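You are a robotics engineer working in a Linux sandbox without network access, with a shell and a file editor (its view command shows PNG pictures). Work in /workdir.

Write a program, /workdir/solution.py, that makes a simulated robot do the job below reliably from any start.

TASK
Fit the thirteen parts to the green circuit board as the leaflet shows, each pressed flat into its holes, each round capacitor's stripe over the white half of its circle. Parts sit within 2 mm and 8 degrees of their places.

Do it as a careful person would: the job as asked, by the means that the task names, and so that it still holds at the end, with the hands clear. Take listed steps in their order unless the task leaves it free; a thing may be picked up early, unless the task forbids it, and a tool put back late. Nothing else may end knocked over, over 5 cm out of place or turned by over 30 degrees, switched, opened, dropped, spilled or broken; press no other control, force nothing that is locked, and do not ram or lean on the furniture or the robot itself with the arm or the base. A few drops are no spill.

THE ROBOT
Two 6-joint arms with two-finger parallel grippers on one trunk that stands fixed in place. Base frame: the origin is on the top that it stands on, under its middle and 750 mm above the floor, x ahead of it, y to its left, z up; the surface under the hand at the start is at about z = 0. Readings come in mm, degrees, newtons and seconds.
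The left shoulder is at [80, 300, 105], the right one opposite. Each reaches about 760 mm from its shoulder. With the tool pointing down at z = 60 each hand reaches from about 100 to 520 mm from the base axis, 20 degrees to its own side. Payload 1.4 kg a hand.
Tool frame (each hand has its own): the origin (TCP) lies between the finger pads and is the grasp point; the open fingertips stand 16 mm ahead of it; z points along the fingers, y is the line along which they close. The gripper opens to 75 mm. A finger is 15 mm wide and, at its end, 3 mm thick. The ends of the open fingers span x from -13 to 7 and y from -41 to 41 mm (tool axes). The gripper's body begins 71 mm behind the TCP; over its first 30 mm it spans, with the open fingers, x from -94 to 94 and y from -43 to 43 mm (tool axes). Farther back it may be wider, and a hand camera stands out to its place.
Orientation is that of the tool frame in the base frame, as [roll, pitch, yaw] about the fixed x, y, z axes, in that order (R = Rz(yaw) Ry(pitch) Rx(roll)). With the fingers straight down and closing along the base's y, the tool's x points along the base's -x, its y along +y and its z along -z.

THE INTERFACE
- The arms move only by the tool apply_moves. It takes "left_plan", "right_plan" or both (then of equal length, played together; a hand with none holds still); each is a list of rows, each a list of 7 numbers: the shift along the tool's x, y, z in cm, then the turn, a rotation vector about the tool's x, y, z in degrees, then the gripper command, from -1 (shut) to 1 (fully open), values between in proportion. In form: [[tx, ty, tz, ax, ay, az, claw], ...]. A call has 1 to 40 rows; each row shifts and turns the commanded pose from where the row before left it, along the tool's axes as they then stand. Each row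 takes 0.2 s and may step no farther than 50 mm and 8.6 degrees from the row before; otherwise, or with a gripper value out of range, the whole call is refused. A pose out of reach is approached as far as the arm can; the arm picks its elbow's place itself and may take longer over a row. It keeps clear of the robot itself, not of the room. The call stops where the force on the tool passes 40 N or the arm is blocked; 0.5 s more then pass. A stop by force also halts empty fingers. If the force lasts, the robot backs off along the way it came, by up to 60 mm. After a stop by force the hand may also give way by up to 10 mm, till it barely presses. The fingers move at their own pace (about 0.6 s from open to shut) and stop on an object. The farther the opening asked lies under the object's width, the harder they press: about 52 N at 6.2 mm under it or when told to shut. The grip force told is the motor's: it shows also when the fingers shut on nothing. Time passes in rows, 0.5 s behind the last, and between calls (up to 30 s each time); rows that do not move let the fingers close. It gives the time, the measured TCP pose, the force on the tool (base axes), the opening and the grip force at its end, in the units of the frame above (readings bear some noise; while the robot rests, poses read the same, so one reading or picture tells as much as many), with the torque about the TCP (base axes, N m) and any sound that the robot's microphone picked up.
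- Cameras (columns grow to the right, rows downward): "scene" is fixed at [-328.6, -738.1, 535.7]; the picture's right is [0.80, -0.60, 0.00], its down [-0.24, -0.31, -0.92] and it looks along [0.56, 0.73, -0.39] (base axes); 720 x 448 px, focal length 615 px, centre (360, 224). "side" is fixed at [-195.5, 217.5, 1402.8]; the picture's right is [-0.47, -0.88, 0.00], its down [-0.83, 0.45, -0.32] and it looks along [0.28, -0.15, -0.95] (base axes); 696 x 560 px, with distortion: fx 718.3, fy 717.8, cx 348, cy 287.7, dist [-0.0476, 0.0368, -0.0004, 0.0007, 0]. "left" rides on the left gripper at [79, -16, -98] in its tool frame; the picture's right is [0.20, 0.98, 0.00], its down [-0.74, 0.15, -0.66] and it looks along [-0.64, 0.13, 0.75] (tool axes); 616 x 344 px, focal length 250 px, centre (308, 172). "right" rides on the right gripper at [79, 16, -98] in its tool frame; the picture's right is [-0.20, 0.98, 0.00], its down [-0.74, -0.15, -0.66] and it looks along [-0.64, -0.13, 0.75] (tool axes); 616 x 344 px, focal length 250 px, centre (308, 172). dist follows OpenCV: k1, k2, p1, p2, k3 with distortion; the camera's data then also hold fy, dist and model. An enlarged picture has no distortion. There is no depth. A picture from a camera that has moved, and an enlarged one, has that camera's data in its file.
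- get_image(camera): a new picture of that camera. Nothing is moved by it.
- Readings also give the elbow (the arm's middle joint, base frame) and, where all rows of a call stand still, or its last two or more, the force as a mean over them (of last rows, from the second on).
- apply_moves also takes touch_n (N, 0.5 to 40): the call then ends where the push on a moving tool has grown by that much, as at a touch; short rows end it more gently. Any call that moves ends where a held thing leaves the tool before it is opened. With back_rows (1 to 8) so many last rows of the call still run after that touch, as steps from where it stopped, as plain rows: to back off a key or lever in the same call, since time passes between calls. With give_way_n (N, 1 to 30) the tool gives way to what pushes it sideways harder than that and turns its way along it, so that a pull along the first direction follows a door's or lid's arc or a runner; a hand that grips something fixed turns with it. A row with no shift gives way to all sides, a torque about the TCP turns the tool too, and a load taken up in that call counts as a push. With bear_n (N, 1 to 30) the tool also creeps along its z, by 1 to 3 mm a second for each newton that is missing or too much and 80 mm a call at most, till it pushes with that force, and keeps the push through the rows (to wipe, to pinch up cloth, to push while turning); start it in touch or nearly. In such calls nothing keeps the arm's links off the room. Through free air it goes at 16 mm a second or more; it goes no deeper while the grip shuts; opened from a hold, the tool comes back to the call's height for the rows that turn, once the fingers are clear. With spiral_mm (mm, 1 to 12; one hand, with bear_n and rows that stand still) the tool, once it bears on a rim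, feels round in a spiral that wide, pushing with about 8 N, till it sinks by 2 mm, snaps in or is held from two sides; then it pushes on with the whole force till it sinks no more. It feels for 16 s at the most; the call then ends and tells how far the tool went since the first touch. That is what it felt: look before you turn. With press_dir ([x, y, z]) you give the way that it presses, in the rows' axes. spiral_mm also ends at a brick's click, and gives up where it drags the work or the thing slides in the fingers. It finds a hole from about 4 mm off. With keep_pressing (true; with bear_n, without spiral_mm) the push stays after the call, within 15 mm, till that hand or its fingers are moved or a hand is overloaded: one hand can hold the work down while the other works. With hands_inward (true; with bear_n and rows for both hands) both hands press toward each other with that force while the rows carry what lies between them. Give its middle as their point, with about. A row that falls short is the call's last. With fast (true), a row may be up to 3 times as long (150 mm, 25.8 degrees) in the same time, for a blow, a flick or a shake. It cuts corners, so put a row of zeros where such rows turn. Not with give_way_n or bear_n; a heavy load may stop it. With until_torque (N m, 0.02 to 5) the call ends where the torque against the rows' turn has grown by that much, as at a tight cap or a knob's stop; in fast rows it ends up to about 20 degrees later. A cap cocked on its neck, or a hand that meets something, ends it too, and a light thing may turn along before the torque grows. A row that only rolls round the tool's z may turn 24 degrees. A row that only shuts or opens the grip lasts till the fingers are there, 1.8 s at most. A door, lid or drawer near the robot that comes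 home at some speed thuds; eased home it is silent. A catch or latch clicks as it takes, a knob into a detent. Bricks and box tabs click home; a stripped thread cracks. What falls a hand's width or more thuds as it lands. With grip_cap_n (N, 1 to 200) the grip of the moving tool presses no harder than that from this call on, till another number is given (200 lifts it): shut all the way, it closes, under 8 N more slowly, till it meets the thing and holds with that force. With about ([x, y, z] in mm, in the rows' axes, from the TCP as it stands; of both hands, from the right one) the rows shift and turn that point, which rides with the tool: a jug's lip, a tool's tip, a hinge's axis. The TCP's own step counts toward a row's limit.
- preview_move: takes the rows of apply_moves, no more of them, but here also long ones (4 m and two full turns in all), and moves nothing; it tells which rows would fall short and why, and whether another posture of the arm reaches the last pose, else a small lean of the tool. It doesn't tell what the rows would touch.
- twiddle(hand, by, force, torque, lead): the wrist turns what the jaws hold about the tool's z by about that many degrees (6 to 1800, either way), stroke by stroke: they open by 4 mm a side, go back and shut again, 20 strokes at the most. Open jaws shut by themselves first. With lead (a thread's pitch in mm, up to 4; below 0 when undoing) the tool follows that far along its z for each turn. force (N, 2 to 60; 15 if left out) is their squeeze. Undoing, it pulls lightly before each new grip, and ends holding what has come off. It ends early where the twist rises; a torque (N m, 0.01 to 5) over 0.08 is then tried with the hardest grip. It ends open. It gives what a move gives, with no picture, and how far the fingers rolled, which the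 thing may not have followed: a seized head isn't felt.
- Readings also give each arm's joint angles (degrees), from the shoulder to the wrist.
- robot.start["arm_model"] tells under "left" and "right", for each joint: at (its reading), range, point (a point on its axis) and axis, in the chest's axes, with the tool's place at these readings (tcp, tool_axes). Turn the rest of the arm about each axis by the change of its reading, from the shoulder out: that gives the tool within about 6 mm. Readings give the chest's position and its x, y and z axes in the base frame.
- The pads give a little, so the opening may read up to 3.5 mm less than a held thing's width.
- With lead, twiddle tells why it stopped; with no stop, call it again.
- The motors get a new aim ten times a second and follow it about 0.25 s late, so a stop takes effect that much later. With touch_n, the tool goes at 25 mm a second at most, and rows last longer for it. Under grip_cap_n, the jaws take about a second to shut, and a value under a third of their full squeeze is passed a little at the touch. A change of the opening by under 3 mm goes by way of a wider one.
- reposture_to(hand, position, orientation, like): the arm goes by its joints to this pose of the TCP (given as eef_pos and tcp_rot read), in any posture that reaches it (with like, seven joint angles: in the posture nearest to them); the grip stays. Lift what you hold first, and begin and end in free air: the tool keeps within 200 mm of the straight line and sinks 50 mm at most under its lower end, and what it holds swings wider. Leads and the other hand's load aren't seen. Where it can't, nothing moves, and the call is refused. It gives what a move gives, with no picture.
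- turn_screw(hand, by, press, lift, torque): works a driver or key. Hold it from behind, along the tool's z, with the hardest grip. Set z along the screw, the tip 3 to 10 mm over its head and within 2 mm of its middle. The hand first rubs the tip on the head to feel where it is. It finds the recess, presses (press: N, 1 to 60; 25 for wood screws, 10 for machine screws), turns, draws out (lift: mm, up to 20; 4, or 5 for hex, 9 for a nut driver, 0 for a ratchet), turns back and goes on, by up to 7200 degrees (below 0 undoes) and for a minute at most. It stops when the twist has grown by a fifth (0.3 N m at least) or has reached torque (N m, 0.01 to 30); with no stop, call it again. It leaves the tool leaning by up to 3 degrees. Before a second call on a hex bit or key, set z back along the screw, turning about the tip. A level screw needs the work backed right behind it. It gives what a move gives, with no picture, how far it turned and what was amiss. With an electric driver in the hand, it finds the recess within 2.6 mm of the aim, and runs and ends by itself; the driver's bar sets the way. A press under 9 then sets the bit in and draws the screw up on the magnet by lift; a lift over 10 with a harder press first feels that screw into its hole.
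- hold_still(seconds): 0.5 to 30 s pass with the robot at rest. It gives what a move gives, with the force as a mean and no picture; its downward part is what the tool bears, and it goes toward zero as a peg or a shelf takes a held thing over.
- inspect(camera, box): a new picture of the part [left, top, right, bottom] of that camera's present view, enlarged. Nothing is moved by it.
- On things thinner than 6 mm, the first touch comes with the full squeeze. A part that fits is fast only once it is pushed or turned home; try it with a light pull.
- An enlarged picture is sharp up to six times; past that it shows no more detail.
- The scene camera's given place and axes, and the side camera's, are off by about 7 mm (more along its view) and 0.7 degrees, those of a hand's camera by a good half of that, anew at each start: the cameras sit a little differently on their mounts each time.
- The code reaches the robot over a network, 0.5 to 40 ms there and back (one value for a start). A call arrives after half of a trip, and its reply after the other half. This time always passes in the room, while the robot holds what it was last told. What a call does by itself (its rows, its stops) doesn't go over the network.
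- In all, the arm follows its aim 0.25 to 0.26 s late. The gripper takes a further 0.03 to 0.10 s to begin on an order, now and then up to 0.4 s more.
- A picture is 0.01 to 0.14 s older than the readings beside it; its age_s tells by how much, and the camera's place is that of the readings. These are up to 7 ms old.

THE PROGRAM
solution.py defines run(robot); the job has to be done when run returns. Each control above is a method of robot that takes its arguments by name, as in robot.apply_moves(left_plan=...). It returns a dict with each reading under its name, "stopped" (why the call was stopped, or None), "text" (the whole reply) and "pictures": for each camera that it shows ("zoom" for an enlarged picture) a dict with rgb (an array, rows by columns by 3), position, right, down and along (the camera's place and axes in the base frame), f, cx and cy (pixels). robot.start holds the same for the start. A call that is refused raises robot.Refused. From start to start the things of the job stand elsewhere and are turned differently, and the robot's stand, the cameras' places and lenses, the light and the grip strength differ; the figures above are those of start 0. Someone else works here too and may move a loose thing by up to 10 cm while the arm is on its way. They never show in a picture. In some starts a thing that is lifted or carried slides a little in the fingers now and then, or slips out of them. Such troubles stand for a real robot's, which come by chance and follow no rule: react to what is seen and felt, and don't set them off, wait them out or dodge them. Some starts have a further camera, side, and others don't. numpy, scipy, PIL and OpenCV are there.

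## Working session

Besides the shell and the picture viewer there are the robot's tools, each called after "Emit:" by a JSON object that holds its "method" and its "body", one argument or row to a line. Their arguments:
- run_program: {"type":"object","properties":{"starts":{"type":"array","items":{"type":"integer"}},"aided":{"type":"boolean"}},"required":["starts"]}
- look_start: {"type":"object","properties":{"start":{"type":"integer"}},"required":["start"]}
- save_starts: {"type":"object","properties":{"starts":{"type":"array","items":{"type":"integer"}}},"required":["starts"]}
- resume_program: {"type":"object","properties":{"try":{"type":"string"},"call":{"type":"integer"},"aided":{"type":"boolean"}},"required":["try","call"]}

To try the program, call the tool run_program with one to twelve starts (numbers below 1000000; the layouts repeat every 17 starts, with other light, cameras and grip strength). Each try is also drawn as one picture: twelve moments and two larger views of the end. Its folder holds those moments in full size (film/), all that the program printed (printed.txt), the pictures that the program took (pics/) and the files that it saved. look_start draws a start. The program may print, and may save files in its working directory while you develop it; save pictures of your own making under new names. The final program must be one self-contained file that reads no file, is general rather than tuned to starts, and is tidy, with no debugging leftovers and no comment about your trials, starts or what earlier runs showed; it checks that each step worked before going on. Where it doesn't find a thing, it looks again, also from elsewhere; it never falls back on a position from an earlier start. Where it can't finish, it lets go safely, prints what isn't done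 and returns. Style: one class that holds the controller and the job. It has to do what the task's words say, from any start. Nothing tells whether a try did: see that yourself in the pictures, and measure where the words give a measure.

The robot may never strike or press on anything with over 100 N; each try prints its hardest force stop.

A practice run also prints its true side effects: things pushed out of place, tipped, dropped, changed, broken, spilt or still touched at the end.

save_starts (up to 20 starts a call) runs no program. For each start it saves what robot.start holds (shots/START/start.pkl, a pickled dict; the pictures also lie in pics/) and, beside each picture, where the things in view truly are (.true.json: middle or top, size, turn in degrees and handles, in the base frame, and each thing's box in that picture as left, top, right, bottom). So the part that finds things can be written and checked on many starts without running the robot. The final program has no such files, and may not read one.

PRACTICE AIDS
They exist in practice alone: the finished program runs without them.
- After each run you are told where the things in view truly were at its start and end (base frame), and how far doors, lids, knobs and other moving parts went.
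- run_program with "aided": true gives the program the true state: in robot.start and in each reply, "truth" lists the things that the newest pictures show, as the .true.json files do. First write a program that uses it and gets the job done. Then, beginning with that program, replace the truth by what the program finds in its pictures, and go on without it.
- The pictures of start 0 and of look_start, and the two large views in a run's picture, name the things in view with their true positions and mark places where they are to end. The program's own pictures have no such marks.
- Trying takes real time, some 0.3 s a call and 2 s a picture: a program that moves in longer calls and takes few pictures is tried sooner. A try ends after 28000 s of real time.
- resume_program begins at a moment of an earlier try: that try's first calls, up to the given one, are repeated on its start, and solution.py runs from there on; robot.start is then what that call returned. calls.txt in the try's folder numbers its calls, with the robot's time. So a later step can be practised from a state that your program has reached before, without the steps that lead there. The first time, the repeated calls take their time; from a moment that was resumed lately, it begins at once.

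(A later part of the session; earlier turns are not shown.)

```bash
cd /workdir && cat src/a_geom.py src/b_shapes.py src/c_parts.py
```

```text
import re
from contextlib import suppress
from functools import lru_cache
from types import SimpleNamespace as Record

import cv2
import numpy as np
from scipy.spatial import ConvexHull
from scipy.spatial.transform import Rotation

# Units: millimetres and degrees. A pose is a 4 x 4 matrix; most helpers take stacks of them.
HANDS = ("left", "right")
SIDE = {"left": 1.0, "right": -1.0}
OTHER = {"left": "right", "right": "left"}
UP = np.array([0.0, 0.0, 1.0])


# ---------------------------------------------------------------- poses

def unit(v):
    v = np.asarray(v, float)
    return v / np.maximum(np.linalg.norm(v, axis=-1, keepdims=True), 1e-12)


def rot(vec):
    """Rotation matrices of rotation vectors."""
    vec = np.radians(np.asarray(vec, float))
    if vec.ndim == 1:
        return cv2.Rodrigues(vec)[0]
    return Rotation.from_rotvec(vec.reshape(-1, 3)).as_matrix().reshape(vec.shape + (3,))


def rotvec(R):
    """Rotation vectors of rotation matrices or poses."""
    R = np.asarray(R)[..., :3, :3]
    return Rotation.from_matrix(R.reshape(-1, 3, 3)).as_rotvec(degrees=True).reshape(R.shape[:-1])


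def pose(R=None, p=(0, 0, 0)):
    R = np.eye(3) if R is None else np.asarray(R, float)
    p = np.asarray(p, float)
    T = np.zeros(np.broadcast_shapes(R.shape[:-2], p.shape[:-1]) + (4, 4))
    T[..., :3, :3], T[..., :3, 3], T[..., 3, 3] = R, p, 1.0
    return T


def shift(*p):
    return pose(None, np.ravel(p))


def turn(*vec):
    return pose(rot(np.ravel(vec)))


def twist(x):
    """Pose of six numbers: a shift and a rotation vector."""
    x = np.asarray(x, float)
    return pose(rot(x[..., 3:]), x[..., :3])


def untwist(T):
    return np.concatenate([T[..., :3, 3], rotvec(T)], -1)


def inv(T):
    R = np.swapaxes(T[..., :3, :3], -1, -2)
    return pose(R, -(R @ T[..., :3, 3:])[..., 0])


def carry(T, points):
    """Points (n x 3) taken through a pose or a stack of poses."""
    return np.asarray(points, float) @ np.swapaxes(T[..., :3, :3], -1, -2) + T[..., None, :3, 3]


def angle_between(A, B):
    trace = np.einsum("...ij,...ij->...", A[..., :3, :3], B[..., :3, :3])
    return np.degrees(np.arccos(np.clip((trace - 1) / 2, -1, 1)))


def distance(A, B):
    return np.linalg.norm(A[..., :3, 3] - B[..., :3, 3], axis=-1)


def blend(A, B, t):
    """Poses on the straight way from A to B at the fractions t."""
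    t = np.asarray(t, float)[:, None]
    return pose(A[:3, :3] @ rot(t * rotvec(inv(A) @ B)), A[:3, 3] + t * (B[:3, 3] - A[:3, 3]))


def batches(rows, size):
    return np.array_split(rows, len(rows) // size + 1)


def wrap(degrees):
    return (degrees + 180.0) % 360.0 - 180.0


# ---------------------------------------------------------------- the arms

BASE_X, BASE_Y, SHOULDER_X, SHOULDER_Z = 60.0, 300.0, 20.0, 105.0
UPPER_ARM, FOREARM, WRIST = 264.0, (245.0, 60.0), 74.0
WRIST_TO_TCP = np.array([44.0, 0.0, 166.3])
JOINT_LOW = np.array([-148.0, -88.0, 2.0, -88.0, 2.0, -118.0])
JOINT_HIGH = np.array([173.0, 118.0, 175.0, 88.0, 178.0, 118.0])
JOINT_COLUMNS = [0, 1, 3, 4, 5, 6]
TOOL_AXES = np.array([[0.0, 0.0, 1.0], [0.0, 1.0, 0.0], [-1.0, 0.0, 0.0]])
TOOL_DOWN = np.diag([-1.0, 1.0, -1.0])
STIFFNESS = np.array([1.3, 1.3, 1.3, 0.17, 0.17, 0.17])


def axis_rot(axis, degrees):
    a = np.radians(degrees)
    c, s = np.cos(a), np.sin(a)
    i, j = (axis + 1) % 3, (axis + 2) % 3
    R = np.zeros(np.shape(a) + (3, 3))
    R[..., axis, axis], R[..., i, i], R[..., j, j], R[..., j, i], R[..., i, j] = 1.0, c, c, s, -s
    return R


def chain(hand, q):
    """Tool pose, a point on each joint's axis, and the axes, at the joint angles q."""
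    q = np.asarray(q, float)
    s = SIDE[hand]
    R0 = axis_rot(2, -s * q[..., 0])
    R1 = R0 @ axis_rot(1, q[..., 1])
    R2 = R0 @ axis_rot(1, q[..., 1] + q[..., 2] - 90)
    R3 = R0 @ axis_rot(1, q[..., 1] + q[..., 2] + q[..., 3] - 90)
    R4 = R3 @ axis_rot(2, s * (q[..., 4] - 90))
    R5 = R4 @ axis_rot(0, -s * q[..., 5]) @ TOOL_AXES
    base = np.broadcast_to([BASE_X, s * BASE_Y, SHOULDER_Z], R0.shape[:-1])
    shoulder = base + SHOULDER_X * R0[..., 0]
    elbow = shoulder + UPPER_ARM * R1[..., 2]
    pitch = elbow + FOREARM[0] * R2[..., 0] + FOREARM[1] * R2[..., 2]
    wrist = pitch + WRIST * R3[..., 0]
    points = np.stack([base, shoulder, elbow, pitch, wrist, wrist], -2)
    axes = np.stack([-s * R0[..., 2], R0[..., 1], R0[..., 1], R0[..., 1], s * R3[..., 2], -s * R4[..., 0]], -2)
    return pose(R5, wrist + R5 @ WRIST_TO_TCP), points, axes


def forward(hand, q):
    return chain(hand, q)[0]


def inverse(hand, T):
    """Joint angles of tool poses, and how far these lie inside the joints' ranges (below 0: outside)."""
    s = SIDE[hand]
    R = T[..., :3, :3]
    wrist = T[..., :3, 3] - R @ WRIST_TO_TCP - [BASE_X, s * BASE_Y, SHOULDER_Z]
    yaw = np.degrees(np.arctan2(wrist[..., 1], wrist[..., 0]))
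    local = axis_rot(2, -yaw) @ R @ TOOL_AXES.T
    swing = np.degrees(np.arcsin(np.clip(local[..., 1, 0], -1, 1)))
    pitch = 70 + wrap(np.degrees(np.arctan2(-local[..., 2, 0], local[..., 0, 0])) - 70)
    roll = np.degrees(np.arctan2(-local[..., 1, 2], local[..., 1, 1]))
    out = np.hypot(wrist[..., 0], wrist[..., 1]) - SHOULDER_X - WRIST * np.cos(np.radians(pitch))
    rise = wrist[..., 2] + WRIST * np.sin(np.radians(pitch))
    fore = np.hypot(*FOREARM)
    cosine = (out ** 2 + rise ** 2 - UPPER_ARM ** 2 - fore ** 2) / (2 * UPPER_ARM * fore)
    bend = np.arccos(np.clip(cosine, -1, 1))
    lean = np.degrees(np.arctan2(out, rise) - np.arctan2(fore * np.sin(bend), UPPER_ARM + fore * np.cos(bend)))
    elbow = np.degrees(bend + np.arctan2(FOREARM[1], FOREARM[0]))
    q = np.stack([-s * yaw, lean, elbow, pitch + 90 - lean - elbow, 90 + s * swing, -s * roll], -1)
    room = np.minimum(q - JOINT_LOW, JOINT_HIGH - q).min(-1)
    return q, np.minimum(room, np.where(np.abs(cosine) < 1, np.degrees(bend) - 12, -1e3 * np.abs(cosine)))


def gravity_torque(hand, q):
    """Rough torque (N m) of the arm's own weight about each joint."""
    T, points, axes = chain(hand, q)
    grip = carry(T, [[-40, 0, -85]])[..., 0, :]
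    centres = [(points[..., k, :] + points[..., k + 1, :]) / 2 for k in (1, 2, 3)] + [points[..., 5, :], grip]
    torque = np.zeros(np.shape(q))
    for last, (mass, centre) in enumerate(zip((1.2, 0.9, 0.45, 0.4, 0.6), centres), 2):
        lever = np.cross(centre[..., None, :] - points, -UP)
        torque[..., :last] += 9.81e-3 * mass * (lever * axes).sum(-1)[..., :last]
    return torque


def push_leads(hand, q, point, force):
    """How far the soft joints' commands must lead for a point of the tool frame to push with a force."""
    T, points, axes = chain(hand, q)
    return np.cross(axes, carry(T, [point]) - points) @ force / 1000 / STIFFNESS


def camera_mount(hand):
    """The hand camera's designed pose in the tool frame."""
    s = SIDE[hand]
    right = unit([0.2030 * s, 0.9792, 0.0])
    along = unit([-0.6429, 0.1333 * s, 0.7543])
    along = unit(along - right * (along @ right))
    return pose(np.stack([right, np.cross(along, right), along], 1), [79.0, -16.0 * s, -98.0])


# ---------------------------------------------------------------- shapes

PAINTS = ("dark", "metal", "light", "yellow", "blue", "green", "cream", "copper", "red")
PIN_LENGTH, PIN_RADIUS = 4.7, 0.48


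def corners(x, y, z):
    """The corners of a box; each span is a pair or a half width."""
    spans = [(-s, s) if np.isscalar(s) else s for s in (x, y, z)]
    return np.array(np.meshgrid(*spans, indexing="ij"), float).reshape(3, -1).T


def bevelled(x, y, z, bevel):
    points = corners(x, y, z)
    inward = bevel * np.sign(points.mean(0) - points)
    return np.concatenate([points + inward * keep for keep in 1 - np.eye(3)])


def lathe(profile, at=(0, 0, 0), axis=2, sides=32):
    """The points of a round body, from (radius, height) pairs."""
    a = (np.arange(sides) + 0.5) * 2 * np.pi / sides
    rings = [np.c_[r * np.cos(a), r * np.sin(a), np.full(sides, h)] for r, h in profile]
    return np.roll(np.concatenate(rings), axis + 1, axis=1) + at


def faces_of(points):
    """The planes that bound a convex body: rows (n, d), with n . x + d below 0 inside."""
    return np.unique(ConvexHull(points).equations.round(5), axis=0)


def bundle(bodies):
    """Convex bodies, each given by its planes, packed for ray tests."""
    return Record(planes=np.concatenate(bodies).astype(np.float32), first=np.cumsum([0] + [len(b) for b in bodies[:-1]]))


def hidden(pack, points, eye, grow):
    """Which points a packed set of bodies, grown by a margin, hides from the eye."""
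    if len(points) > 5000:
        return np.concatenate([hidden(pack, some, eye, grow) for some in batches(points, 4000)])
    normals, offsets = pack.planes[:, :3], pack.planes[:, 3:] - np.float32(grow)
    here = normals @ points.T.astype(np.float32) + offsets
    there = normals @ eye.astype(np.float32)[:, None] + offsets
    crossing = here / (here - there + np.float32(1e-9))
    enter = np.where(here > 0, np.where(there > 0, 2, crossing), 0)
    leave = np.where(there > 0, crossing, 1)
    return (np.maximum.reduceat(enter, pack.first) < np.minimum.reduceat(leave, pack.first)).any(0)


def piece(points, paint, outline=1.0, crease=0.4, hides=True):
    """A convex piece of a model. Its outline and its creases count by these weights."""
    return Record(points=np.asarray(points, float), paint=paint, outline=outline, crease=crease, hides=hides)


def pins(*places):
    profile = [(0.1, -PIN_LENGTH), (PIN_RADIUS, 1.2 - PIN_LENGTH), (PIN_RADIUS, 0.0)]
    return [piece(lathe(profile, (x, y, 0), sides=8), "metal", 1.6, 0.0, False) for x, y in places]


def mark(start, end, normal):
    """A line between two paints on a model's face, as rows of its edge table."""
    count = max(1, round(np.linalg.norm(end - start) / 0.9))
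    points = start + (np.arange(count)[:, None] + 0.5) / count * (end - start)
    return np.c_[points, np.tile(np.r_[unit(end - start), normal, normal, 0.0, 1.2], (count, 1))]


def build_model(pieces, marks=(), spacing=0.9):
    """Sample points on the edges and the faces of the pieces.

    An edge row holds a point, a direction, the two faces' normals, and its weights as outline and as crease.
    A spot row holds a point, a normal, an area and a paint.
    """
    edges, spots = list(marks), []
    rng = np.random.default_rng(0)
    for p in pieces:
        hull = ConvexHull(p.points)
        normals = hull.equations[:, :3]
        one, corner = np.divmod(np.arange(hull.neighbors.size), 3)
        two = hull.neighbors.ravel()
        fold = (normals[one] * normals[two]).sum(1)
        keep = (one < two) & (fold < 0.9995)
        one, two, corner, fold = one[keep], two[keep], corner[keep], fold[keep]
        start = p.points[hull.simplices[one, (corner + 1) % 3]]
        along = p.points[hull.simplices[one, (corner + 2) % 3]] - start
        length = np.linalg.norm(along, axis=1)
        count = np.maximum(1, np.round(length / spacing)).astype(int)
        k = np.repeat(np.arange(len(count)), count)
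        t = (np.arange(len(k)) - (np.cumsum(count) - count)[k] + 0.5) / count[k]
        share = np.minimum(length / count, 2 * spacing)[k] * (length[k] > 0.35)
        edges.append(np.c_[start[k] + t[:, None] * along[k], unit(along)[k], normals[one[k]], normals[two[k]],
                           share * p.outline, share * p.crease * (fold[k] < 0.85)])
        triangles = p.points[hull.simplices]
        area = np.linalg.norm(np.cross(triangles[:, 1] - triangles[:, 0], triangles[:, 2] - triangles[:, 0]), axis=1) / 2
        count = int(np.ceil(area.sum() / 4))
        k = np.searchsorted(np.cumsum(area), (np.arange(count) + 0.5) * area.sum() / count)
        places = np.einsum("nc,ncd->nd", rng.dirichlet(np.ones(3), count), triangles[k])
        spots.append(np.c_[places, normals[k], np.full(count, area.sum() / count), np.full(count, PAINTS.index(p.paint))])
    edges, spots = np.concatenate(edges), np.concatenate(spots)
    cloud = np.concatenate([p.points for p in pieces])
    middle = (cloud.min(0) + cloud.max(0)) / 2
    return Record(edges=edges[edges[:, 12] + edges[:, 13] > 0], spots=spots, middle=middle, sketches=None, line_width=0.0, swell=1.2,
                  radius=np.linalg.norm(cloud - middle, axis=1).max(),
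                  body=bundle([faces_of(p.points) for p in pieces if p.hides]))


# ---------------------------------------------------------------- the parts and the fingers

# For each kind: the size of its body, its pins, the paint that marks it out, and whether it is round.
# A part's origin is the middle of its underside; fitted, its axes are the board's.
KINDS = {"terminal": ((12, 16, 15), ((-2, -3.8), (-2, 3.8)), "green", False),
         "inlet": ((16, 24, 15), ((5, -4.3), (5, 4.3)), "dark", False),
         "varistor": ((8, 18, 20), ((0, -3.8), (0, 3.8)), "blue", False),
         "film capacitor": ((10, 26, 19), ((0, -11), (0, 11)), "yellow", False),
         "coil": ((13.2, 13.2, 22), ((-3, 0), (3, 0)), "copper", True),
         "choke": ((24, 18, 23.5), ((-6.5, -5), (6.5, -5), (-6.5, 5), (6.5, 5)), "copper", False),
         "small capacitor": ((12.6, 12.6, 25), ((-2.5, 0), (2.5, 0)), "green", True),
         "transformer": ((36, 38, 30), ((-8, 15), (8, 15), (-13, -15), (13, -15)), "yellow", False),
         "large capacitor": ((25, 25, 32), ((-5, 0), (5, 0)), "dark", True),
         "silver heat sink": ((36, 14, 32), ((-14, 1), (14, 1), (0, -4.6)), "metal", False),
         "black heat sink": ((36, 14, 32), ((-14, 1), (14, 1), (0, -4.6)), "dark", False)}
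STRIPE = 36.0


def capacitor_model(radius, height, disc, sleeve, stripe, legs):
    """A can with a crimped rim and a bright lid, its stripe toward -x."""
    can = [(radius - 0.55, 2.75), (radius, 3.6), (radius, height - 0.75), (radius - 0.75, height)]
    rim = [(radius - 0.75, 0.0), (radius, 0.75), (radius, 2.0), (radius - 0.55, 2.75)]
    pieces = [piece(lathe(can), sleeve), piece(lathe(rim), sleeve, crease=0.0),
              piece(lathe([(disc, height - 1), (disc, height + 0.15)]), "light", 1.2, 1.2, False)]
    marks = []
    for out in axis_rot(2, [180 - STRIPE, 180 + STRIPE])[:, :, 0]:
        side, lid = out * (radius + 0.1), UP * (height + 0.1)
        marks += [mark(side + 3.8 * UP, side + (height - 0.8) * UP, out), mark(lid + disc * out, lid + (radius - 0.8) * out, UP)]
    model = build_model(pieces + legs, marks)
    x, y, z = model.spots[:, :3].T
    out = np.hypot(x, y)
    model.spots[(x < -out * np.cos(np.radians(STRIPE))) & (out > disc) & (z > 0.2), 7] = PAINTS.index(stripe)
    return model


def part_model(name):
    """What a kind of part looks like."""
    legs, paint = pins(*KINDS[name][1]), KINDS[name][2]
    if name == "small capacitor":
        return capacitor_model(6.4, 25.2, 4.0, paint, "cream", legs)
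    if name == "large capacitor":
        return capacitor_model(12.5, 32.1, 7.8, paint, "light", legs)
    if name == "film capacitor":
        pieces = [piece(bevelled(5.02, 13.05, (0, 19.35), 0.8), paint)]
    elif name == "varistor":
        pieces = [piece(bevelled(4.02, 9.04, (0, 20.35), 0.8), paint)]
    elif name == "terminal":
        pieces = [piece(bevelled(6.04, 8.05, (0, 15.3), 0.8), paint)]
        for y in (-3.83, 3.83):
            pieces += [piece(lathe([(2.5, 14.5), (2.5, 15.6)], (-2, y, 0), sides=12), "metal", 1.2, 1.2, False),
                       piece(corners((5, 6.15), (y - 2.2, y + 2.2), (2.5, 8.1)), "dark", 1.2, 1.2, False)]
    elif name == "inlet":
        pieces = [piece(bevelled((-1, 8.03), 12.05, (0, 15.2), 0.5), paint),
                  piece(bevelled((-8.03, -1), 12.05, (0, 15.2), 0.25), paint),
                  piece(corners((-8.1, -7), 10.1, (3.0, 13.0)), paint, 0.7, 0.7, False)]
        pieces += [piece(corners((3, 8.25), (y - 1.45, y + 1.45), (0, 15.4)), "metal", 1.2, 0.3, False) for y in (-4.3, 4.3)]
    elif name == "choke":
        pieces = [piece(bevelled(12.03, 9.03, (0, 3.2), 0.3), "dark"), piece(bevelled(12.1, 2.5, (20.5, 23.55), 0.3), "dark")]
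        pieces += [piece(corners((x - 0.5, x + 0.5), 9, (3.2, 20.4)), "dark", 0.7, 0.2) for x in (-8.8, 0, 8.8)]
        pieces += [piece(lathe([(8.1, x - 3.9), (8.1, x + 3.9)], (0, 0, 11.8), 0, 24), paint) for x in (-4.4, 4.4)]
        pieces += [piece(corners((x - 1.2, x + 1.2), 2.5, (3.2, 20.5)), "dark", 0.7, 0.3) for x in (-10.7, 10.7)]
    elif name == "transformer":
        pieces = [piece(bevelled(17, 19, (0, 4.8), 0.4), "dark"), piece(bevelled(18, 13, (4.8, 30.1), 1.2), paint),
                  piece(np.r_[corners(11.1, 12.4, (7, 26.8)), corners(6.5, 17.6, (10, 24))], paint, 0.4, 0.0),
                  piece(lathe([(2.8, 29), (2.8, 30.3)], (-12, -9.25, 0), sides=16), "red", 3.0, 3.0, False)]
    elif name == "coil":
        pieces = [piece(lathe([(6.15, 0), (6.55, 0.4), (6.55, 2.7)]), "dark"),
                  piece(lathe([(6.5, 2.7), (6.5, 18.7)]), paint, crease=0.1),
                  piece(lathe([(4.1, 18.7), (4.1, 21.35), (3.6, 21.85)], sides=24), "dark")]
    else:
        pieces = [piece(bevelled(18, (-2.2, 0.6), (0, 32.15), 0.2), paint), piece(bevelled(7.8, (-6.9, -2.2), (4, 24.2), 0.3), "dark"),
                  piece(lathe([(2.6, -7.9), (2.6, -6.9)], (0, 0, 19.4), 1, 16), "metal", hides=False)]
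        pieces += [piece(corners((x - 0.6, x + 0.6), (0.6, 6.85), (0, 32.15)), paint, 0.5, 0.15) for x in np.linspace(-17.4, 17.4, 7)]
        pieces += [piece(corners((x - 0.5, x + 0.5), (-4.9, -4.3), (0, 4)), "metal", 0.4, 0.0, False) for x in (-5.4, 0, 5.4)]
    return build_model(pieces + legs)


def resting_poses(cloud, weight_at):
    """The poses in which a convex body stays put on a level floor."""
    hull = ConvexHull(cloud)
    poses = []
    for plane in np.unique(hull.equations.round(4), axis=0):
        face = cloud[np.abs(cloud @ plane[:3] + plane[3]) < 0.02]
        axis = np.cross(plane[:3], -UP)
        tilt = np.degrees(np.arccos(np.clip(-plane[2], -1, 1)))
        T = pose(rot(tilt * (unit(axis) if np.linalg.norm(axis) > 1e-6 else np.array([1.0, 0, 0]))), [0, 0, -plane[3]])
        outline = cv2.convexHull(carry(T, face)[:, :2].astype(np.float32))
        if cv2.pointPolygonTest(outline, tuple(carry(T, [weight_at])[0, :2]), True) > 0.3:
            poses.append(T)
    return np.array(poses)


def build_kind(name):
    size, places, paint, is_round = KINDS[name]
    size = np.array(size, float)
    centre = np.array([0, 0, size[2] / 2])
    flips = [(0, 0, 0), (180, 0, 0)] + ([] if is_round else [(0, 180, 0), (0, 0, 180)])
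    twins = twist([(0, 0, 0) + f for f in flips])
    if is_round:
        twins = (twins[:, None] @ pose(axis_rot(2, np.arange(0, 360, 10.0)))).reshape(-1, 4, 4)
        body = lathe([(size[0] / 2, 0), (size[0] / 2, size[2])], sides=12)
    else:
        body = corners(size[0] / 2, size[1] / 2, (0, size[2]))
        for axis in range(3):
            if abs(size[axis - 1] - size[axis - 2]) < 2.5:
                twins = np.concatenate([twins, twins @ turn(90 * np.eye(3)[axis])])
    tips = np.array([(x, y, -PIN_LENGTH) for x, y in places])
    rests = resting_poses(np.r_[body, tips], centre)
    if name == "large capacitor":
        rests = np.concatenate([rests, [shift(0, 0, PIN_LENGTH)] * 4])
    low, high = np.r_[-size[:2] / 2, -PIN_LENGTH], size * (0.5, 0.5, 1)
    cells = np.ceil((high - low) / 14).astype(int)
    middles = low + (np.indices(cells).reshape(3, -1).T + 0.5) * (high - low) / cells
    balls = np.c_[middles, np.full(len(middles), 0.42 * np.linalg.norm((high - low) / cells))]
    either_way = name in ("film capacitor", "varistor", "coil", "choke")
    return Record(name=name, size=size, centre=centre, paint=paint, round=is_round, body=body, tips=tips, balls=balls,
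                  model=part_model(name), twins=shift(centre) @ twins @ shift(-centre),
                  rests=np.concatenate([rests, [np.eye(4)]]), symmetries=pose(axis_rot(2, [0.0, 180.0][:1 + either_way])))


# Cuts through a finger from its tip back: z, least and most x, and y of its inner and outer face beyond half the opening.
FINGER = np.array([(16.0, -4.6, 7.0, 0.0, 1.8), (0.2, -19.0, 7.3, 0.05, 4.4), (-13.0, -29.4, 7.4, 0.7, 6.6),
                   (-31.0, -47.8, 7.6, 1.8, 14.0), (-44.0, -69.0, 7.8, 2.6, 20.0), (-53.0, -94.0, 8.0, 3.2, 24.0),
                   (-70.0, -94.0, 8.0, 4.0, 24.0)])
OPEN = 75.0


def finger_points(width, side, cuts):
    return np.array([(x, side * (width / 2 + y), z) for z, *spans in FINGER[cuts] for x in spans[:2] for y in spans[2:]])


@lru_cache(maxsize=None)
def finger_screen(width):
    """The fingers and the gripper's body as convex bodies in the tool frame."""
    bodies = [finger_points(width, side, cuts) for side in (-1, 1) for cuts in ([0, 1, 2], [2, 3], [3, 4, 5, 6])]
    return bundle([faces_of(b) for b in bodies + [corners((-94, 7), 43, (-95, -62))]])
```

```bash
cd /workdir && cat src/d_fit.py src/e_search.py
```

```text
# ---------------------------------------------------------------- fitting a model to pictures

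def project(view, points):
    """Pixels and depths of points."""
    local = (points - view.camera[:3, 3]) @ view.camera[:3, :3]
    depth = np.maximum(local[..., 2], 1e-3)
    return local[..., :2] / depth[..., None] * view.f + view.centre, depth


def sample(image, pixels):
    pixels = pixels.astype(np.float32)
    return cv2.remap(image, pixels[..., 0], pixels[..., 1], cv2.INTER_LINEAR, borderMode=cv2.BORDER_REPLICATE)


def in_picture(view, pixels, border=2):
    return ((pixels >= border) & (pixels <= np.array(view.rgb.shape[1::-1]) - 1 - border)).all(-1)


def tones(view):
    """The picture as brightness and two colour differences, evened out for its exposure."""
    if view.tones is None:
        root = np.sqrt(view.rgb.astype(np.float32) + 8)
        mix = np.array([[0.3, 0.5, 0.2], [1.0, -1.0, 0.0], [0.5, 0.5, -1.0]], np.float32)
        view.tones = cv2.GaussianBlur(cv2.transform(root / np.median(root[::8, ::8]), mix), (0, 0), 0.9)
    return view.tones


def seen_edges(model, eye):
    """Points, directions and weights of the edges that show from an eye, in the model's frame."""
    e = model.edges
    ray = eye - e[:, :3]
    one, two = (ray * e[:, 6:9]).sum(1) > 0, (ray * e[:, 9:12]).sum(1) > 0
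    weight = np.where(one != two, e[:, 12], e[:, 13] * one)
    k = np.flatnonzero(weight)
    k = k[~hidden(model.body, e[k, :3], eye, -0.05)]
    return e[k, :3], e[k, 3:6], weight[k] * np.linalg.norm(np.cross(e[k, 3:6], unit(ray[k])), axis=1)


def seen_spots(model, eye):
    """Points, seen areas and paints of the face spots that show from an eye."""
    s = model.spots
    facing = (unit(eye - s[:, :3]) * s[:, 3:6]).sum(1)
    k = np.flatnonzero(facing > 0.15)
    k = k[~hidden(model.body, s[k, :3], eye, -0.05)]
    return s[k, :3], s[k, 6] * facing[k], s[k, 7].astype(int)


def unscreened(view, points):
    clear = np.ones(len(points), bool)
    for frame, pack in view.screens:
        back = inv(frame)
        clear &= ~hidden(pack, carry(back, points), carry(back, [view.camera[:3, 3]])[0], 0.6)
    return clear


def trace_edges(model, T, view, slide, reach, thin=1):
    """Look across each of the model's edges, up to reach mm to each side, for steps or white lines in the picture."""
    points, along, weight = (a[::thin] for a in seen_edges(model, carry(inv(T), [view.camera[:3, 3]])[0]))
    points, along = carry(T, points) + view.camera[:3, :2] @ slide, along @ T[:3, :3].T
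    pixels, depth = project(view, points)
    keep = in_picture(view, pixels, 4) & unscreened(view, points)
    if keep.sum() < 6:
        return None
    points, along, weight, pixels, depth = (a[keep] for a in (points, along, weight * thin, pixels, depth))
    across = unit(np.cross(along, points - view.camera[:3, 3]))
    scale = (view.f / depth)[:, None]
    normal = unit(across @ view.camera[:3, :2])
    gain = np.linalg.norm(across @ view.camera[:3, :2], axis=1)
    step = max(reach / 16, 0.7 / scale.mean())
    offsets = step * np.arange(-np.ceil(reach / step) - 2, np.ceil(reach / step) + 3)
    line = pixels[:, None] + (normal * scale)[:, None] * offsets[:, None]
    side = (normal[:, ::-1] * [1, -1] * scale * 0.35)[:, None]
    rows = [sample(tones(view), line + k * side) for k in (-1, 0, 1)]
    mean = (rows[0] + rows[1] + rows[2]) / 3
    if model.line_width:
        lag = max(1, round(max(model.line_width, 2 / scale.mean()) / step))
        light = np.pad(mean[..., 0] + mean[..., 1], ((0, 0), (lag - 1, lag - 1)), "edge")
        one, two = light[:, lag:-lag] - light[:, :-2 * lag], light[:, lag:-lag] - light[:, 2 * lag:]
        slope = np.maximum(np.minimum(one + two, 5 * np.minimum(one, two)), 0) / 6
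    else:
        rise = ((mean[:, 2:] - mean[:, :-2]) ** 2).sum(-1)
        stray = ((rows[2] - rows[0])[:, 1:-1] ** 2).sum(-1) * (step / 0.35) ** 2
        slope = np.sqrt(np.maximum(rise - stray, 0)) / min(1.0, 2 * step * scale.mean() / 3)
    before, peak, after = slope[:, :-2], slope[:, 1:-1], slope[:, 2:]
    strength = np.where((peak > before) & (peak >= after), peak ** 2 / (peak ** 2 + EDGE_STEP ** 2), 0)
    best = np.argsort(-strength, axis=1)[:, :6]
    before, peak, after, strength = (np.take_along_axis(a, best, 1) for a in (before, peak, after, strength))
    offset = offsets[2:-2][best] + step * np.clip((before - after) / (2 * (before + after - 2 * peak) - 1e-9), -0.5, 0.5)
    return Record(points=points, across=across / gain[:, None], weight=weight, offset=offset, strength=strength, pixels=pixels)


EDGE_STEP = 0.035
FINE = ((0.9, 0.3, 0.15), (0.7, 0.15, 0.11))
WIDE = ((3.2, 1.6, 0.9), (2.2, 0.9, 0.5), (1.4, 0.5, 0.3))


def doubts(R, shifts, turns):
    """The covariance of a pose that may shift along and turn about the axes R by these spreads."""
    R = np.kron(np.eye(2), R[:3, :3])
    return R @ np.diag(np.r_[shifts, turns] ** 2.0) @ R.T


def belief(T, covariance):
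    return T, np.linalg.inv(covariance)


def refine(model, T, views, stages, prior=None, slides=None):
    """Pull a model's pose onto the edges in the views.

    Each stage is (reach, first spread, last spread) in mm. The prior is a pose with an information matrix for
    shifts of the model's middle and turns about it. Each view may slide sideways by its own doubt, and the model
    may swell by some percent, as its seen size tells little about its distance.
    """
    slides = np.zeros((len(views), 2)) if slides is None else slides.copy()
    x = np.zeros(7 + slides.size)
    hold = np.repeat([1 / v.doubt ** 2 for v in views], 2)
    for reach, first, last in stages:
        centre = carry(T, [model.middle])[0]
        rows, traces = [], []
        for k, view in enumerate(views):
            trace = trace_edges(model, T, view, slides[k], reach, 2 if reach > 1.5 else 1)
            if trace:
                J = np.zeros((len(trace.points), len(x)))
                J[:, :3], J[:, 3:6] = trace.across, np.radians(np.cross(trace.points - centre, trace.across))
                J[:, 6 + 2 * k:8 + 2 * k] = trace.across @ view.camera[:3, :2]
                J[:, -1] = (trace.across * (trace.points - centre)).sum(1) / 100
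                rows.append(J)
                traces.append(trace)
        if not traces:
            return None
        J = np.concatenate(rows)
        weight, offset, strength = (np.concatenate([getattr(t, n) for t in traces]) for n in ("weight", "offset", "strength"))
        base, pull = np.diag(np.r_[[1e-3] * 3, [3e-4] * 3, hold, model.swell ** -2]), np.r_[np.zeros(6), -hold * slides.ravel(), 0]
        if prior:
            wanted = np.r_[carry(prior[0], [model.middle])[0] - centre, rotvec(prior[0] @ inv(T))]
            base[:6, :6] += prior[1]
            pull[:6] = prior[1] @ wanted
        x[:-1] = 0
        for spread in np.geomspace(first, last, 4):
            match = strength * np.exp(-0.5 * ((offset - (J @ x)[:, None]) / spread) ** 2)
            match *= (weight / (match.sum(1) + 0.3) / (4 * spread ** 2))[:, None]
            information = base + (J.T * match.sum(1)) @ J
            x = np.linalg.solve(information, pull + J.T @ (match * offset).sum(1))
        T = shift(centre + x[:3]) @ turn(x[3:6]) @ shift(-centre) @ T
        slides += x[6:-1].reshape(-1, 2)
    support = (strength * np.exp(-0.5 * ((offset - (J @ x)[:, None]) / max(last, 0.16)) ** 2)).max(1)
    return Record(pose=T, slides=slides, swell=x[-1], support=support @ weight / weight.sum(), length=weight.sum(),
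                  evidence=(support - 0.36) @ weight, spread=np.linalg.inv(information)[:6, :6])


# ---------------------------------------------------------------- searching for a model's pose

def ramp(x, low, high):
    return np.clip((x - low) / (high - low), 0, 1)


def grey_tint(rgb):
    """The tint that a camera gives to grey things."""
    pixels = rgb[::4, ::4].reshape(-1, 3) + 3.0
    tints = pixels / pixels.mean(1, keepdims=True)
    return np.median(tints[np.ptp(tints, axis=1) < 0.35], axis=0)


def paint_odds(rgb, white, level):
    """For each paint, how much each pixel's colour speaks for it, from -1 to 1.

    white is the bench's tint in this camera, level its brightness in this picture.
    """
    hue, tint, value = cv2.split(cv2.cvtColor((rgb.astype(np.float32) + 3) / white.astype(np.float32), cv2.COLOR_RGB2HSV))
    bright = value / level

    def coloured(middle, half, least, full):
        return ramp(np.abs(wrap(hue - middle)), half + 10, half) * ramp(tint, least, full)

    grey = ramp(tint, 0.42, 0.25)
    glare = ramp(rgb.min(-1), 200, 235)
    odds = {"dark": grey * (1.7 * ramp(bright, 0.9, 0.4) + 0.3) - 1,
            "metal": grey * (1 + 0.3 * ramp(bright, 1.1, 1.4)) - 1,
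            "light": grey * (0.4 + 0.6 * ramp(bright, 0.4, 0.8) + 0.6 * ramp(bright, 1.0, 1.4)) - 1,
            "yellow": np.maximum(2 * coloured(52, 14, 0.1, 0.3), 1.2 * glare) - 1,
            "blue": 2 * coloured(208, 12, 0.2, 0.4) - 1,
            "green": 2 * coloured(132, 25, 0.12, 0.3) - 1,
            "cream": np.maximum(2 * coloured(50, 16, 0.1, 0.22), glare) - 1,
            "copper": 2 * coloured(20, 12, 0.2, 0.4) - 1,
            "red": 2 * coloured(358, 10, 0.3, 0.5) - 1}
    return np.stack([odds[name] for name in PAINTS], -1).astype(np.float32)


def close_up(view, centre, half, grain=0.25):
    """A square cut from a view, aimed at a point and so many mm to the pixel there."""
    eye = view.camera[:3, 3]
    along = unit(centre - eye)
    right = unit(np.cross(view.camera[:3, 1], along))
    size = 2 * int(half / grain)
    cut = Record(camera=pose(np.stack([right, np.cross(along, right), along], 1), eye),
                 f=np.linalg.norm(centre - eye) / grain, centre=np.full(2, size / 2 - 0.5))
    lens = [np.array([[v.f, 0, v.centre[0]], [0, v.f, v.centre[1]], [0, 0, 1]]) for v in (view, cut)]
    warp = lens[0] @ view.camera[:3, :3].T @ cut.camera[:3, :3] @ np.linalg.inv(lens[1])
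    flags = cv2.INTER_LINEAR | cv2.WARP_INVERSE_MAP
    cut.rgb, cut.tones = (cv2.warpPerspective(a, warp, (size, size), flags=flags, borderMode=cv2.BORDER_REPLICATE)
                          for a in (view.rgb, tones(view)))
    steps = np.linspace(-half, half, 48)
    grid = centre + (steps[:, None, None] * cut.camera[:3, 1] + steps[:, None] * right).reshape(-1, 3)
    valid = (in_picture(view, project(view, grid)[0]) & unscreened(view, grid)).reshape(48, 48).astype(np.uint8)
    cut.valid = cv2.resize(cv2.erode(valid, np.ones((3, 3))), (size, size), interpolation=cv2.INTER_NEAREST).astype(np.float32)
    return cut


def cue_maps(view, centre, half):
    """Coarse maps of edge directions and of paints around a point."""
    cut = close_up(view, centre, half)
    gx, gy = (cv2.Sobel(cut.tones, cv2.CV_32F, *d, scale=0.25) for d in ((1, 0), (0, 1)))
    field = np.dstack([(gx * gx - gy * gy).sum(-1), 2 * (gx * gy).sum(-1)])
    field *= (cut.valid / (np.linalg.norm(field, axis=-1) + 2 * EDGE_STEP ** 2))[..., None]
    size = (len(field) // 2,) * 2
    field, rgb, valid = (cv2.resize(a, size, interpolation=cv2.INTER_AREA) for a in (field, cut.rgb, cut.valid))
    value = (rgb / view.white).max(-1)
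    grey = (valid > 0.5) & ((rgb / view.white).min(-1) > 0.8 * value)
    level = np.percentile(value[grey], 65) if grey.sum() > 50 else np.median(value)
    paints = paint_odds(rgb, view.white, level) * valid[..., None]
    lines = []
    for blur in (3.2, 1.6):
        spread = cv2.GaussianBlur(field, (0, 0), blur) * (1.7 * blur)
        spread /= np.maximum(np.linalg.norm(spread, axis=-1, keepdims=True), 1)
        lines.append(np.dstack([spread, valid]))
    return Record(camera=cut.camera, f=cut.f / 2, centre=np.full(2, size[0] / 2 - 0.5), size=size[0], lines=lines,
                  paints=paints, soft_paints=cv2.blur(paints, (5, 5)))


def spiral_directions(count):
    k = np.arange(count) + 0.5
    z, a = 1 - 2 * k / count, k * np.pi * (3 - 5 ** 0.5)
    return np.c_[np.sqrt(1 - z * z) * np.cos(a), np.sqrt(1 - z * z) * np.sin(a), z]


OUTLOOKS = spiral_directions(140).astype(np.float32)
PAINT_WORTH = 0.12


def sketches(model):
    """For each way to look at a model, a few points that stand for its edges and faces."""
    if model.sketches is None:
        def spread(weight, count):
            return np.searchsorted(np.cumsum(weight), (np.arange(count) + 0.5) * weight.sum() / count)

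        rows = []
        for outlook in OUTLOOKS:
            points, along, weight = seen_edges(model, model.middle + 170 * outlook)
            spots, area, paint = seen_spots(model, model.middle + 170 * outlook)
            e, s = spread(weight, 48), spread(area, 32)
            rows.append((np.r_[points[e] - model.middle, spots[s] - model.middle, along[e]].T, weight.sum(), area.sum(), paint[s]))
        columns = [np.array(c) for c in zip(*rows)]
        model.sketches = Record(points=columns[0].astype(np.float32), length=columns[1], area=columns[2], paint=columns[3])
    return model.sketches


def rough_scores(model, turns, middles, maps, level):
    """How well many poses of a model, given by their turns and middles, fit the coarse maps."""
    sketch = sketches(model)
    total = np.zeros(len(turns))
    for m in maps:
        R = (m.camera[:3, :3].T @ turns).astype(np.float32)
        t = ((middles - m.camera[:3, 3]) @ m.camera[:3, :3]).astype(np.float32)
        outlook = np.argmin(np.einsum("ni,nij->nj", t, R) @ OUTLOOKS.T, axis=1)
        local = R @ sketch.points[outlook]
        points = local[:, :, :80] + t[:, :, None]
        pixels = np.clip(points[:, :2] * (np.float32(m.f) / points[:, 2:]) + np.float32(m.size / 2), 0, m.size - 1).astype(np.int32)
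        index = pixels[:, 1] * m.size + pixels[:, 0]
        dx, dy = local[:, 0, 80:], local[:, 1, 80:]
        line = m.lines[level].reshape(-1, 3).take(index[:, :48], axis=0)
        fit = (line[..., 0] * (dy * dy - dx * dx) - 2 * line[..., 1] * dx * dy) / (dx * dx + dy * dy + 1e-3) - 0.25 * line[..., 2]
        paint = m.soft_paints.ravel().take(index[:, 48:] * len(PAINTS) + sketch.paint[outlook])
        total += fit.mean(1) * sketch.length[outlook] + PAINT_WORTH * paint.mean(1) * sketch.area[outlook]
    return total


def climb(model, turns, middles, maps, rng, keep=6, swing=12.0):
    """Improve the best of many trial poses by random steps; gives the best few that differ, and their scores."""
    scores = rough_scores(model, turns, middles, maps, 0)
    for count, level, size in ((40, 0, 1.0), (30, 0, 0.7), (20, 1, 0.45), (12, 1, 0.3), (keep, 1, 0.0)):
        order, chosen = np.argsort(-scores)[:400], []
        while len(order) and len(chosen) < count:
            k = order[0]
            chosen.append(k)
            near = angle_between(turns[order], turns[k]) < 1.2 * swing
            order = order[~(near & (np.linalg.norm(middles[order] - middles[k], axis=1) < 4))]
        turns, middles, scores = turns[chosen], middles[chosen], scores[chosen]
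        if size:
            steps = rng.normal(size=(len(chosen), 28, 6)) * size * rng.uniform(0.2, 1, (len(chosen), 28, 1))
            steps[:, 0] = 0
            turns = (rot(steps[..., 3:] * swing) @ turns[:, None]).reshape(-1, 3, 3)
            middles = (steps[..., :3] * 3 + middles[:, None]).reshape(-1, 3)
            scores = rough_scores(model, turns, middles, maps, level)
    return pose(turns, middles - turns @ model.middle), scores


def best_slide(model, T, view, cues, doubt):
    """The sideways shift at which a model fits a view's coarse maps best."""
    steps = np.linspace(-3, 3, 21) * doubt
    grid = np.stack(np.meshgrid(steps, steps), -1).reshape(-1, 2)
    middles = carry(T, [model.middle]) + grid @ view.camera[:3, :2].T
    scores = rough_scores(model, np.tile(T[:3, :3], (len(grid), 1, 1)), middles, [cues], 1)
    return grid[np.argmax(scores - 1.5 * ((grid / doubt) ** 2).sum(1))]


def paint_score(model, fit, maps):
    """The colours' evidence for a fitted pose, and the area that it rests on."""
    total = seen = 0.0
    for m, slide in zip(maps, fit.slides):
        spots, area, paint = seen_spots(model, carry(inv(fit.pose), [m.camera[:3, 3]])[0])
        pixels = project(m, carry(fit.pose, spots) + m.camera[:3, :2] @ slide)[0]
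        x, y = np.clip(np.round(pixels), 0, m.size - 1).astype(int).T
        total += m.paints[y, x, paint] @ (area * np.where(paint == PAINTS.index("red"), 4, 1))
        seen += m.lines[0][y, x, 2] @ area
    return total, max(seen, 1.0)


def polish(model, T, views, maps, stages, prior=None, slides=None):
    if slides is None:
        slides = np.array([best_slide(model, T, view, cues, view.doubt) for view, cues in zip(views, maps)])
    fit = refine(model, T, views, stages, prior, slides)
    if fit:
        total, seen = paint_score(model, fit, maps)
        fit.colour, fit.score = total / seen, fit.evidence + PAINT_WORTH * total
    return fit


def best_fit(fits):
    return max(filter(None, fits), key=lambda fit: fit.score, default=None)


def settle_twins(kind, fit, views, maps):
    """Try the poses in which a part's body looks alike, and keep the best; its lead tells how clear that is."""
    model = kind.model
    poses = fit.pose @ kind.twins
    if kind.round:
        scores = rough_scores(model, poses[:, :3, :3], carry(poses, [model.middle])[:, 0], maps, 1).reshape(2, -1)
        peaks = (scores >= np.roll(scores, 1, 1)) & (scores >= np.roll(scores, -1, 1))
        poses = poses.reshape(2, -1, 4, 4)[np.arange(2)[:, None], np.argsort(np.where(peaks, -scores, 1e9))[:, :3]].reshape(-1, 4, 4)
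    fits = [fit] + [polish(model, T, views, maps, WIDE[2:] + FINE[:1], slides=fit.slides) for T in poses]
    best = best_fit(fits)
    rival = best_fit(f for f in fits if f and angle_between(f.pose, best.pose @ kind.symmetries).min() > 25)
    lead = best.score - (rival.score if rival else 0)
    best = polish(model, best.pose, views, maps, FINE, slides=best.slides)
    if best:
        best.lead = lead
    return best


def rough_poses(kind, maps, centre, floor, rng, doubt=4.0, count=2400):
    """Likely poses of a part that lies about a point, most of them at rest on a floor of that height."""
    rests = kind.rests[rng.integers(len(kind.rests), size=count)]
    middles = centre + doubt * rng.normal(size=(count, 3))
    middles[:, 2] = floor + carry(rests, [kind.model.middle])[:, 0, 2]
    turns = axis_rot(2, rng.uniform(0, 360, count)) @ rests[:, :3, :3]
    askew = count // 3
    turns[:askew] = rot(22 * rng.normal(size=(askew, 3))) @ turns[:askew]
    middles[:askew, 2] += rng.uniform(0, 10, askew)
    return climb(kind.model, turns, middles, maps, rng)


def find_pose(kind, views, maps, poses):
    fit = best_fit(polish(kind.model, T, views, maps, WIDE[1:] + FINE[:1]) for T in poses)
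    return fit and settle_twins(kind, fit, views, maps)


def convincing(fit):
    return bool(fit) and fit.support > 0.5 and fit.colour > 0.1


def follow_part(kind, view, P, covariance, search):
    """The best fit of a part in one view, near a pose P that is known with a covariance."""
    model, prior = kind.model, belief(P, covariance)
    maps = [cue_maps(view, carry(P, [model.middle])[0], model.radius + search + 3)]
    slid = shift(view.camera[:3, :2] @ best_slide(model, P, view, maps[0], search / 3)) @ P
    starts = ((P, FINE[:1] + FINE), (P, WIDE + FINE), (slid, WIDE[1:] + FINE))
    fits = [polish(model, T, [view], maps, stages, prior, np.zeros((1, 2))) for T, stages in starts]
    for fit in filter(None, fits):
        change = np.r_[(carry(fit.pose, [model.middle]) - carry(P, [model.middle]))[0], rotvec(fit.pose @ inv(P))]
        fit.score -= 0.5 * change @ prior[1] @ change
    return best_fit(fits)
```

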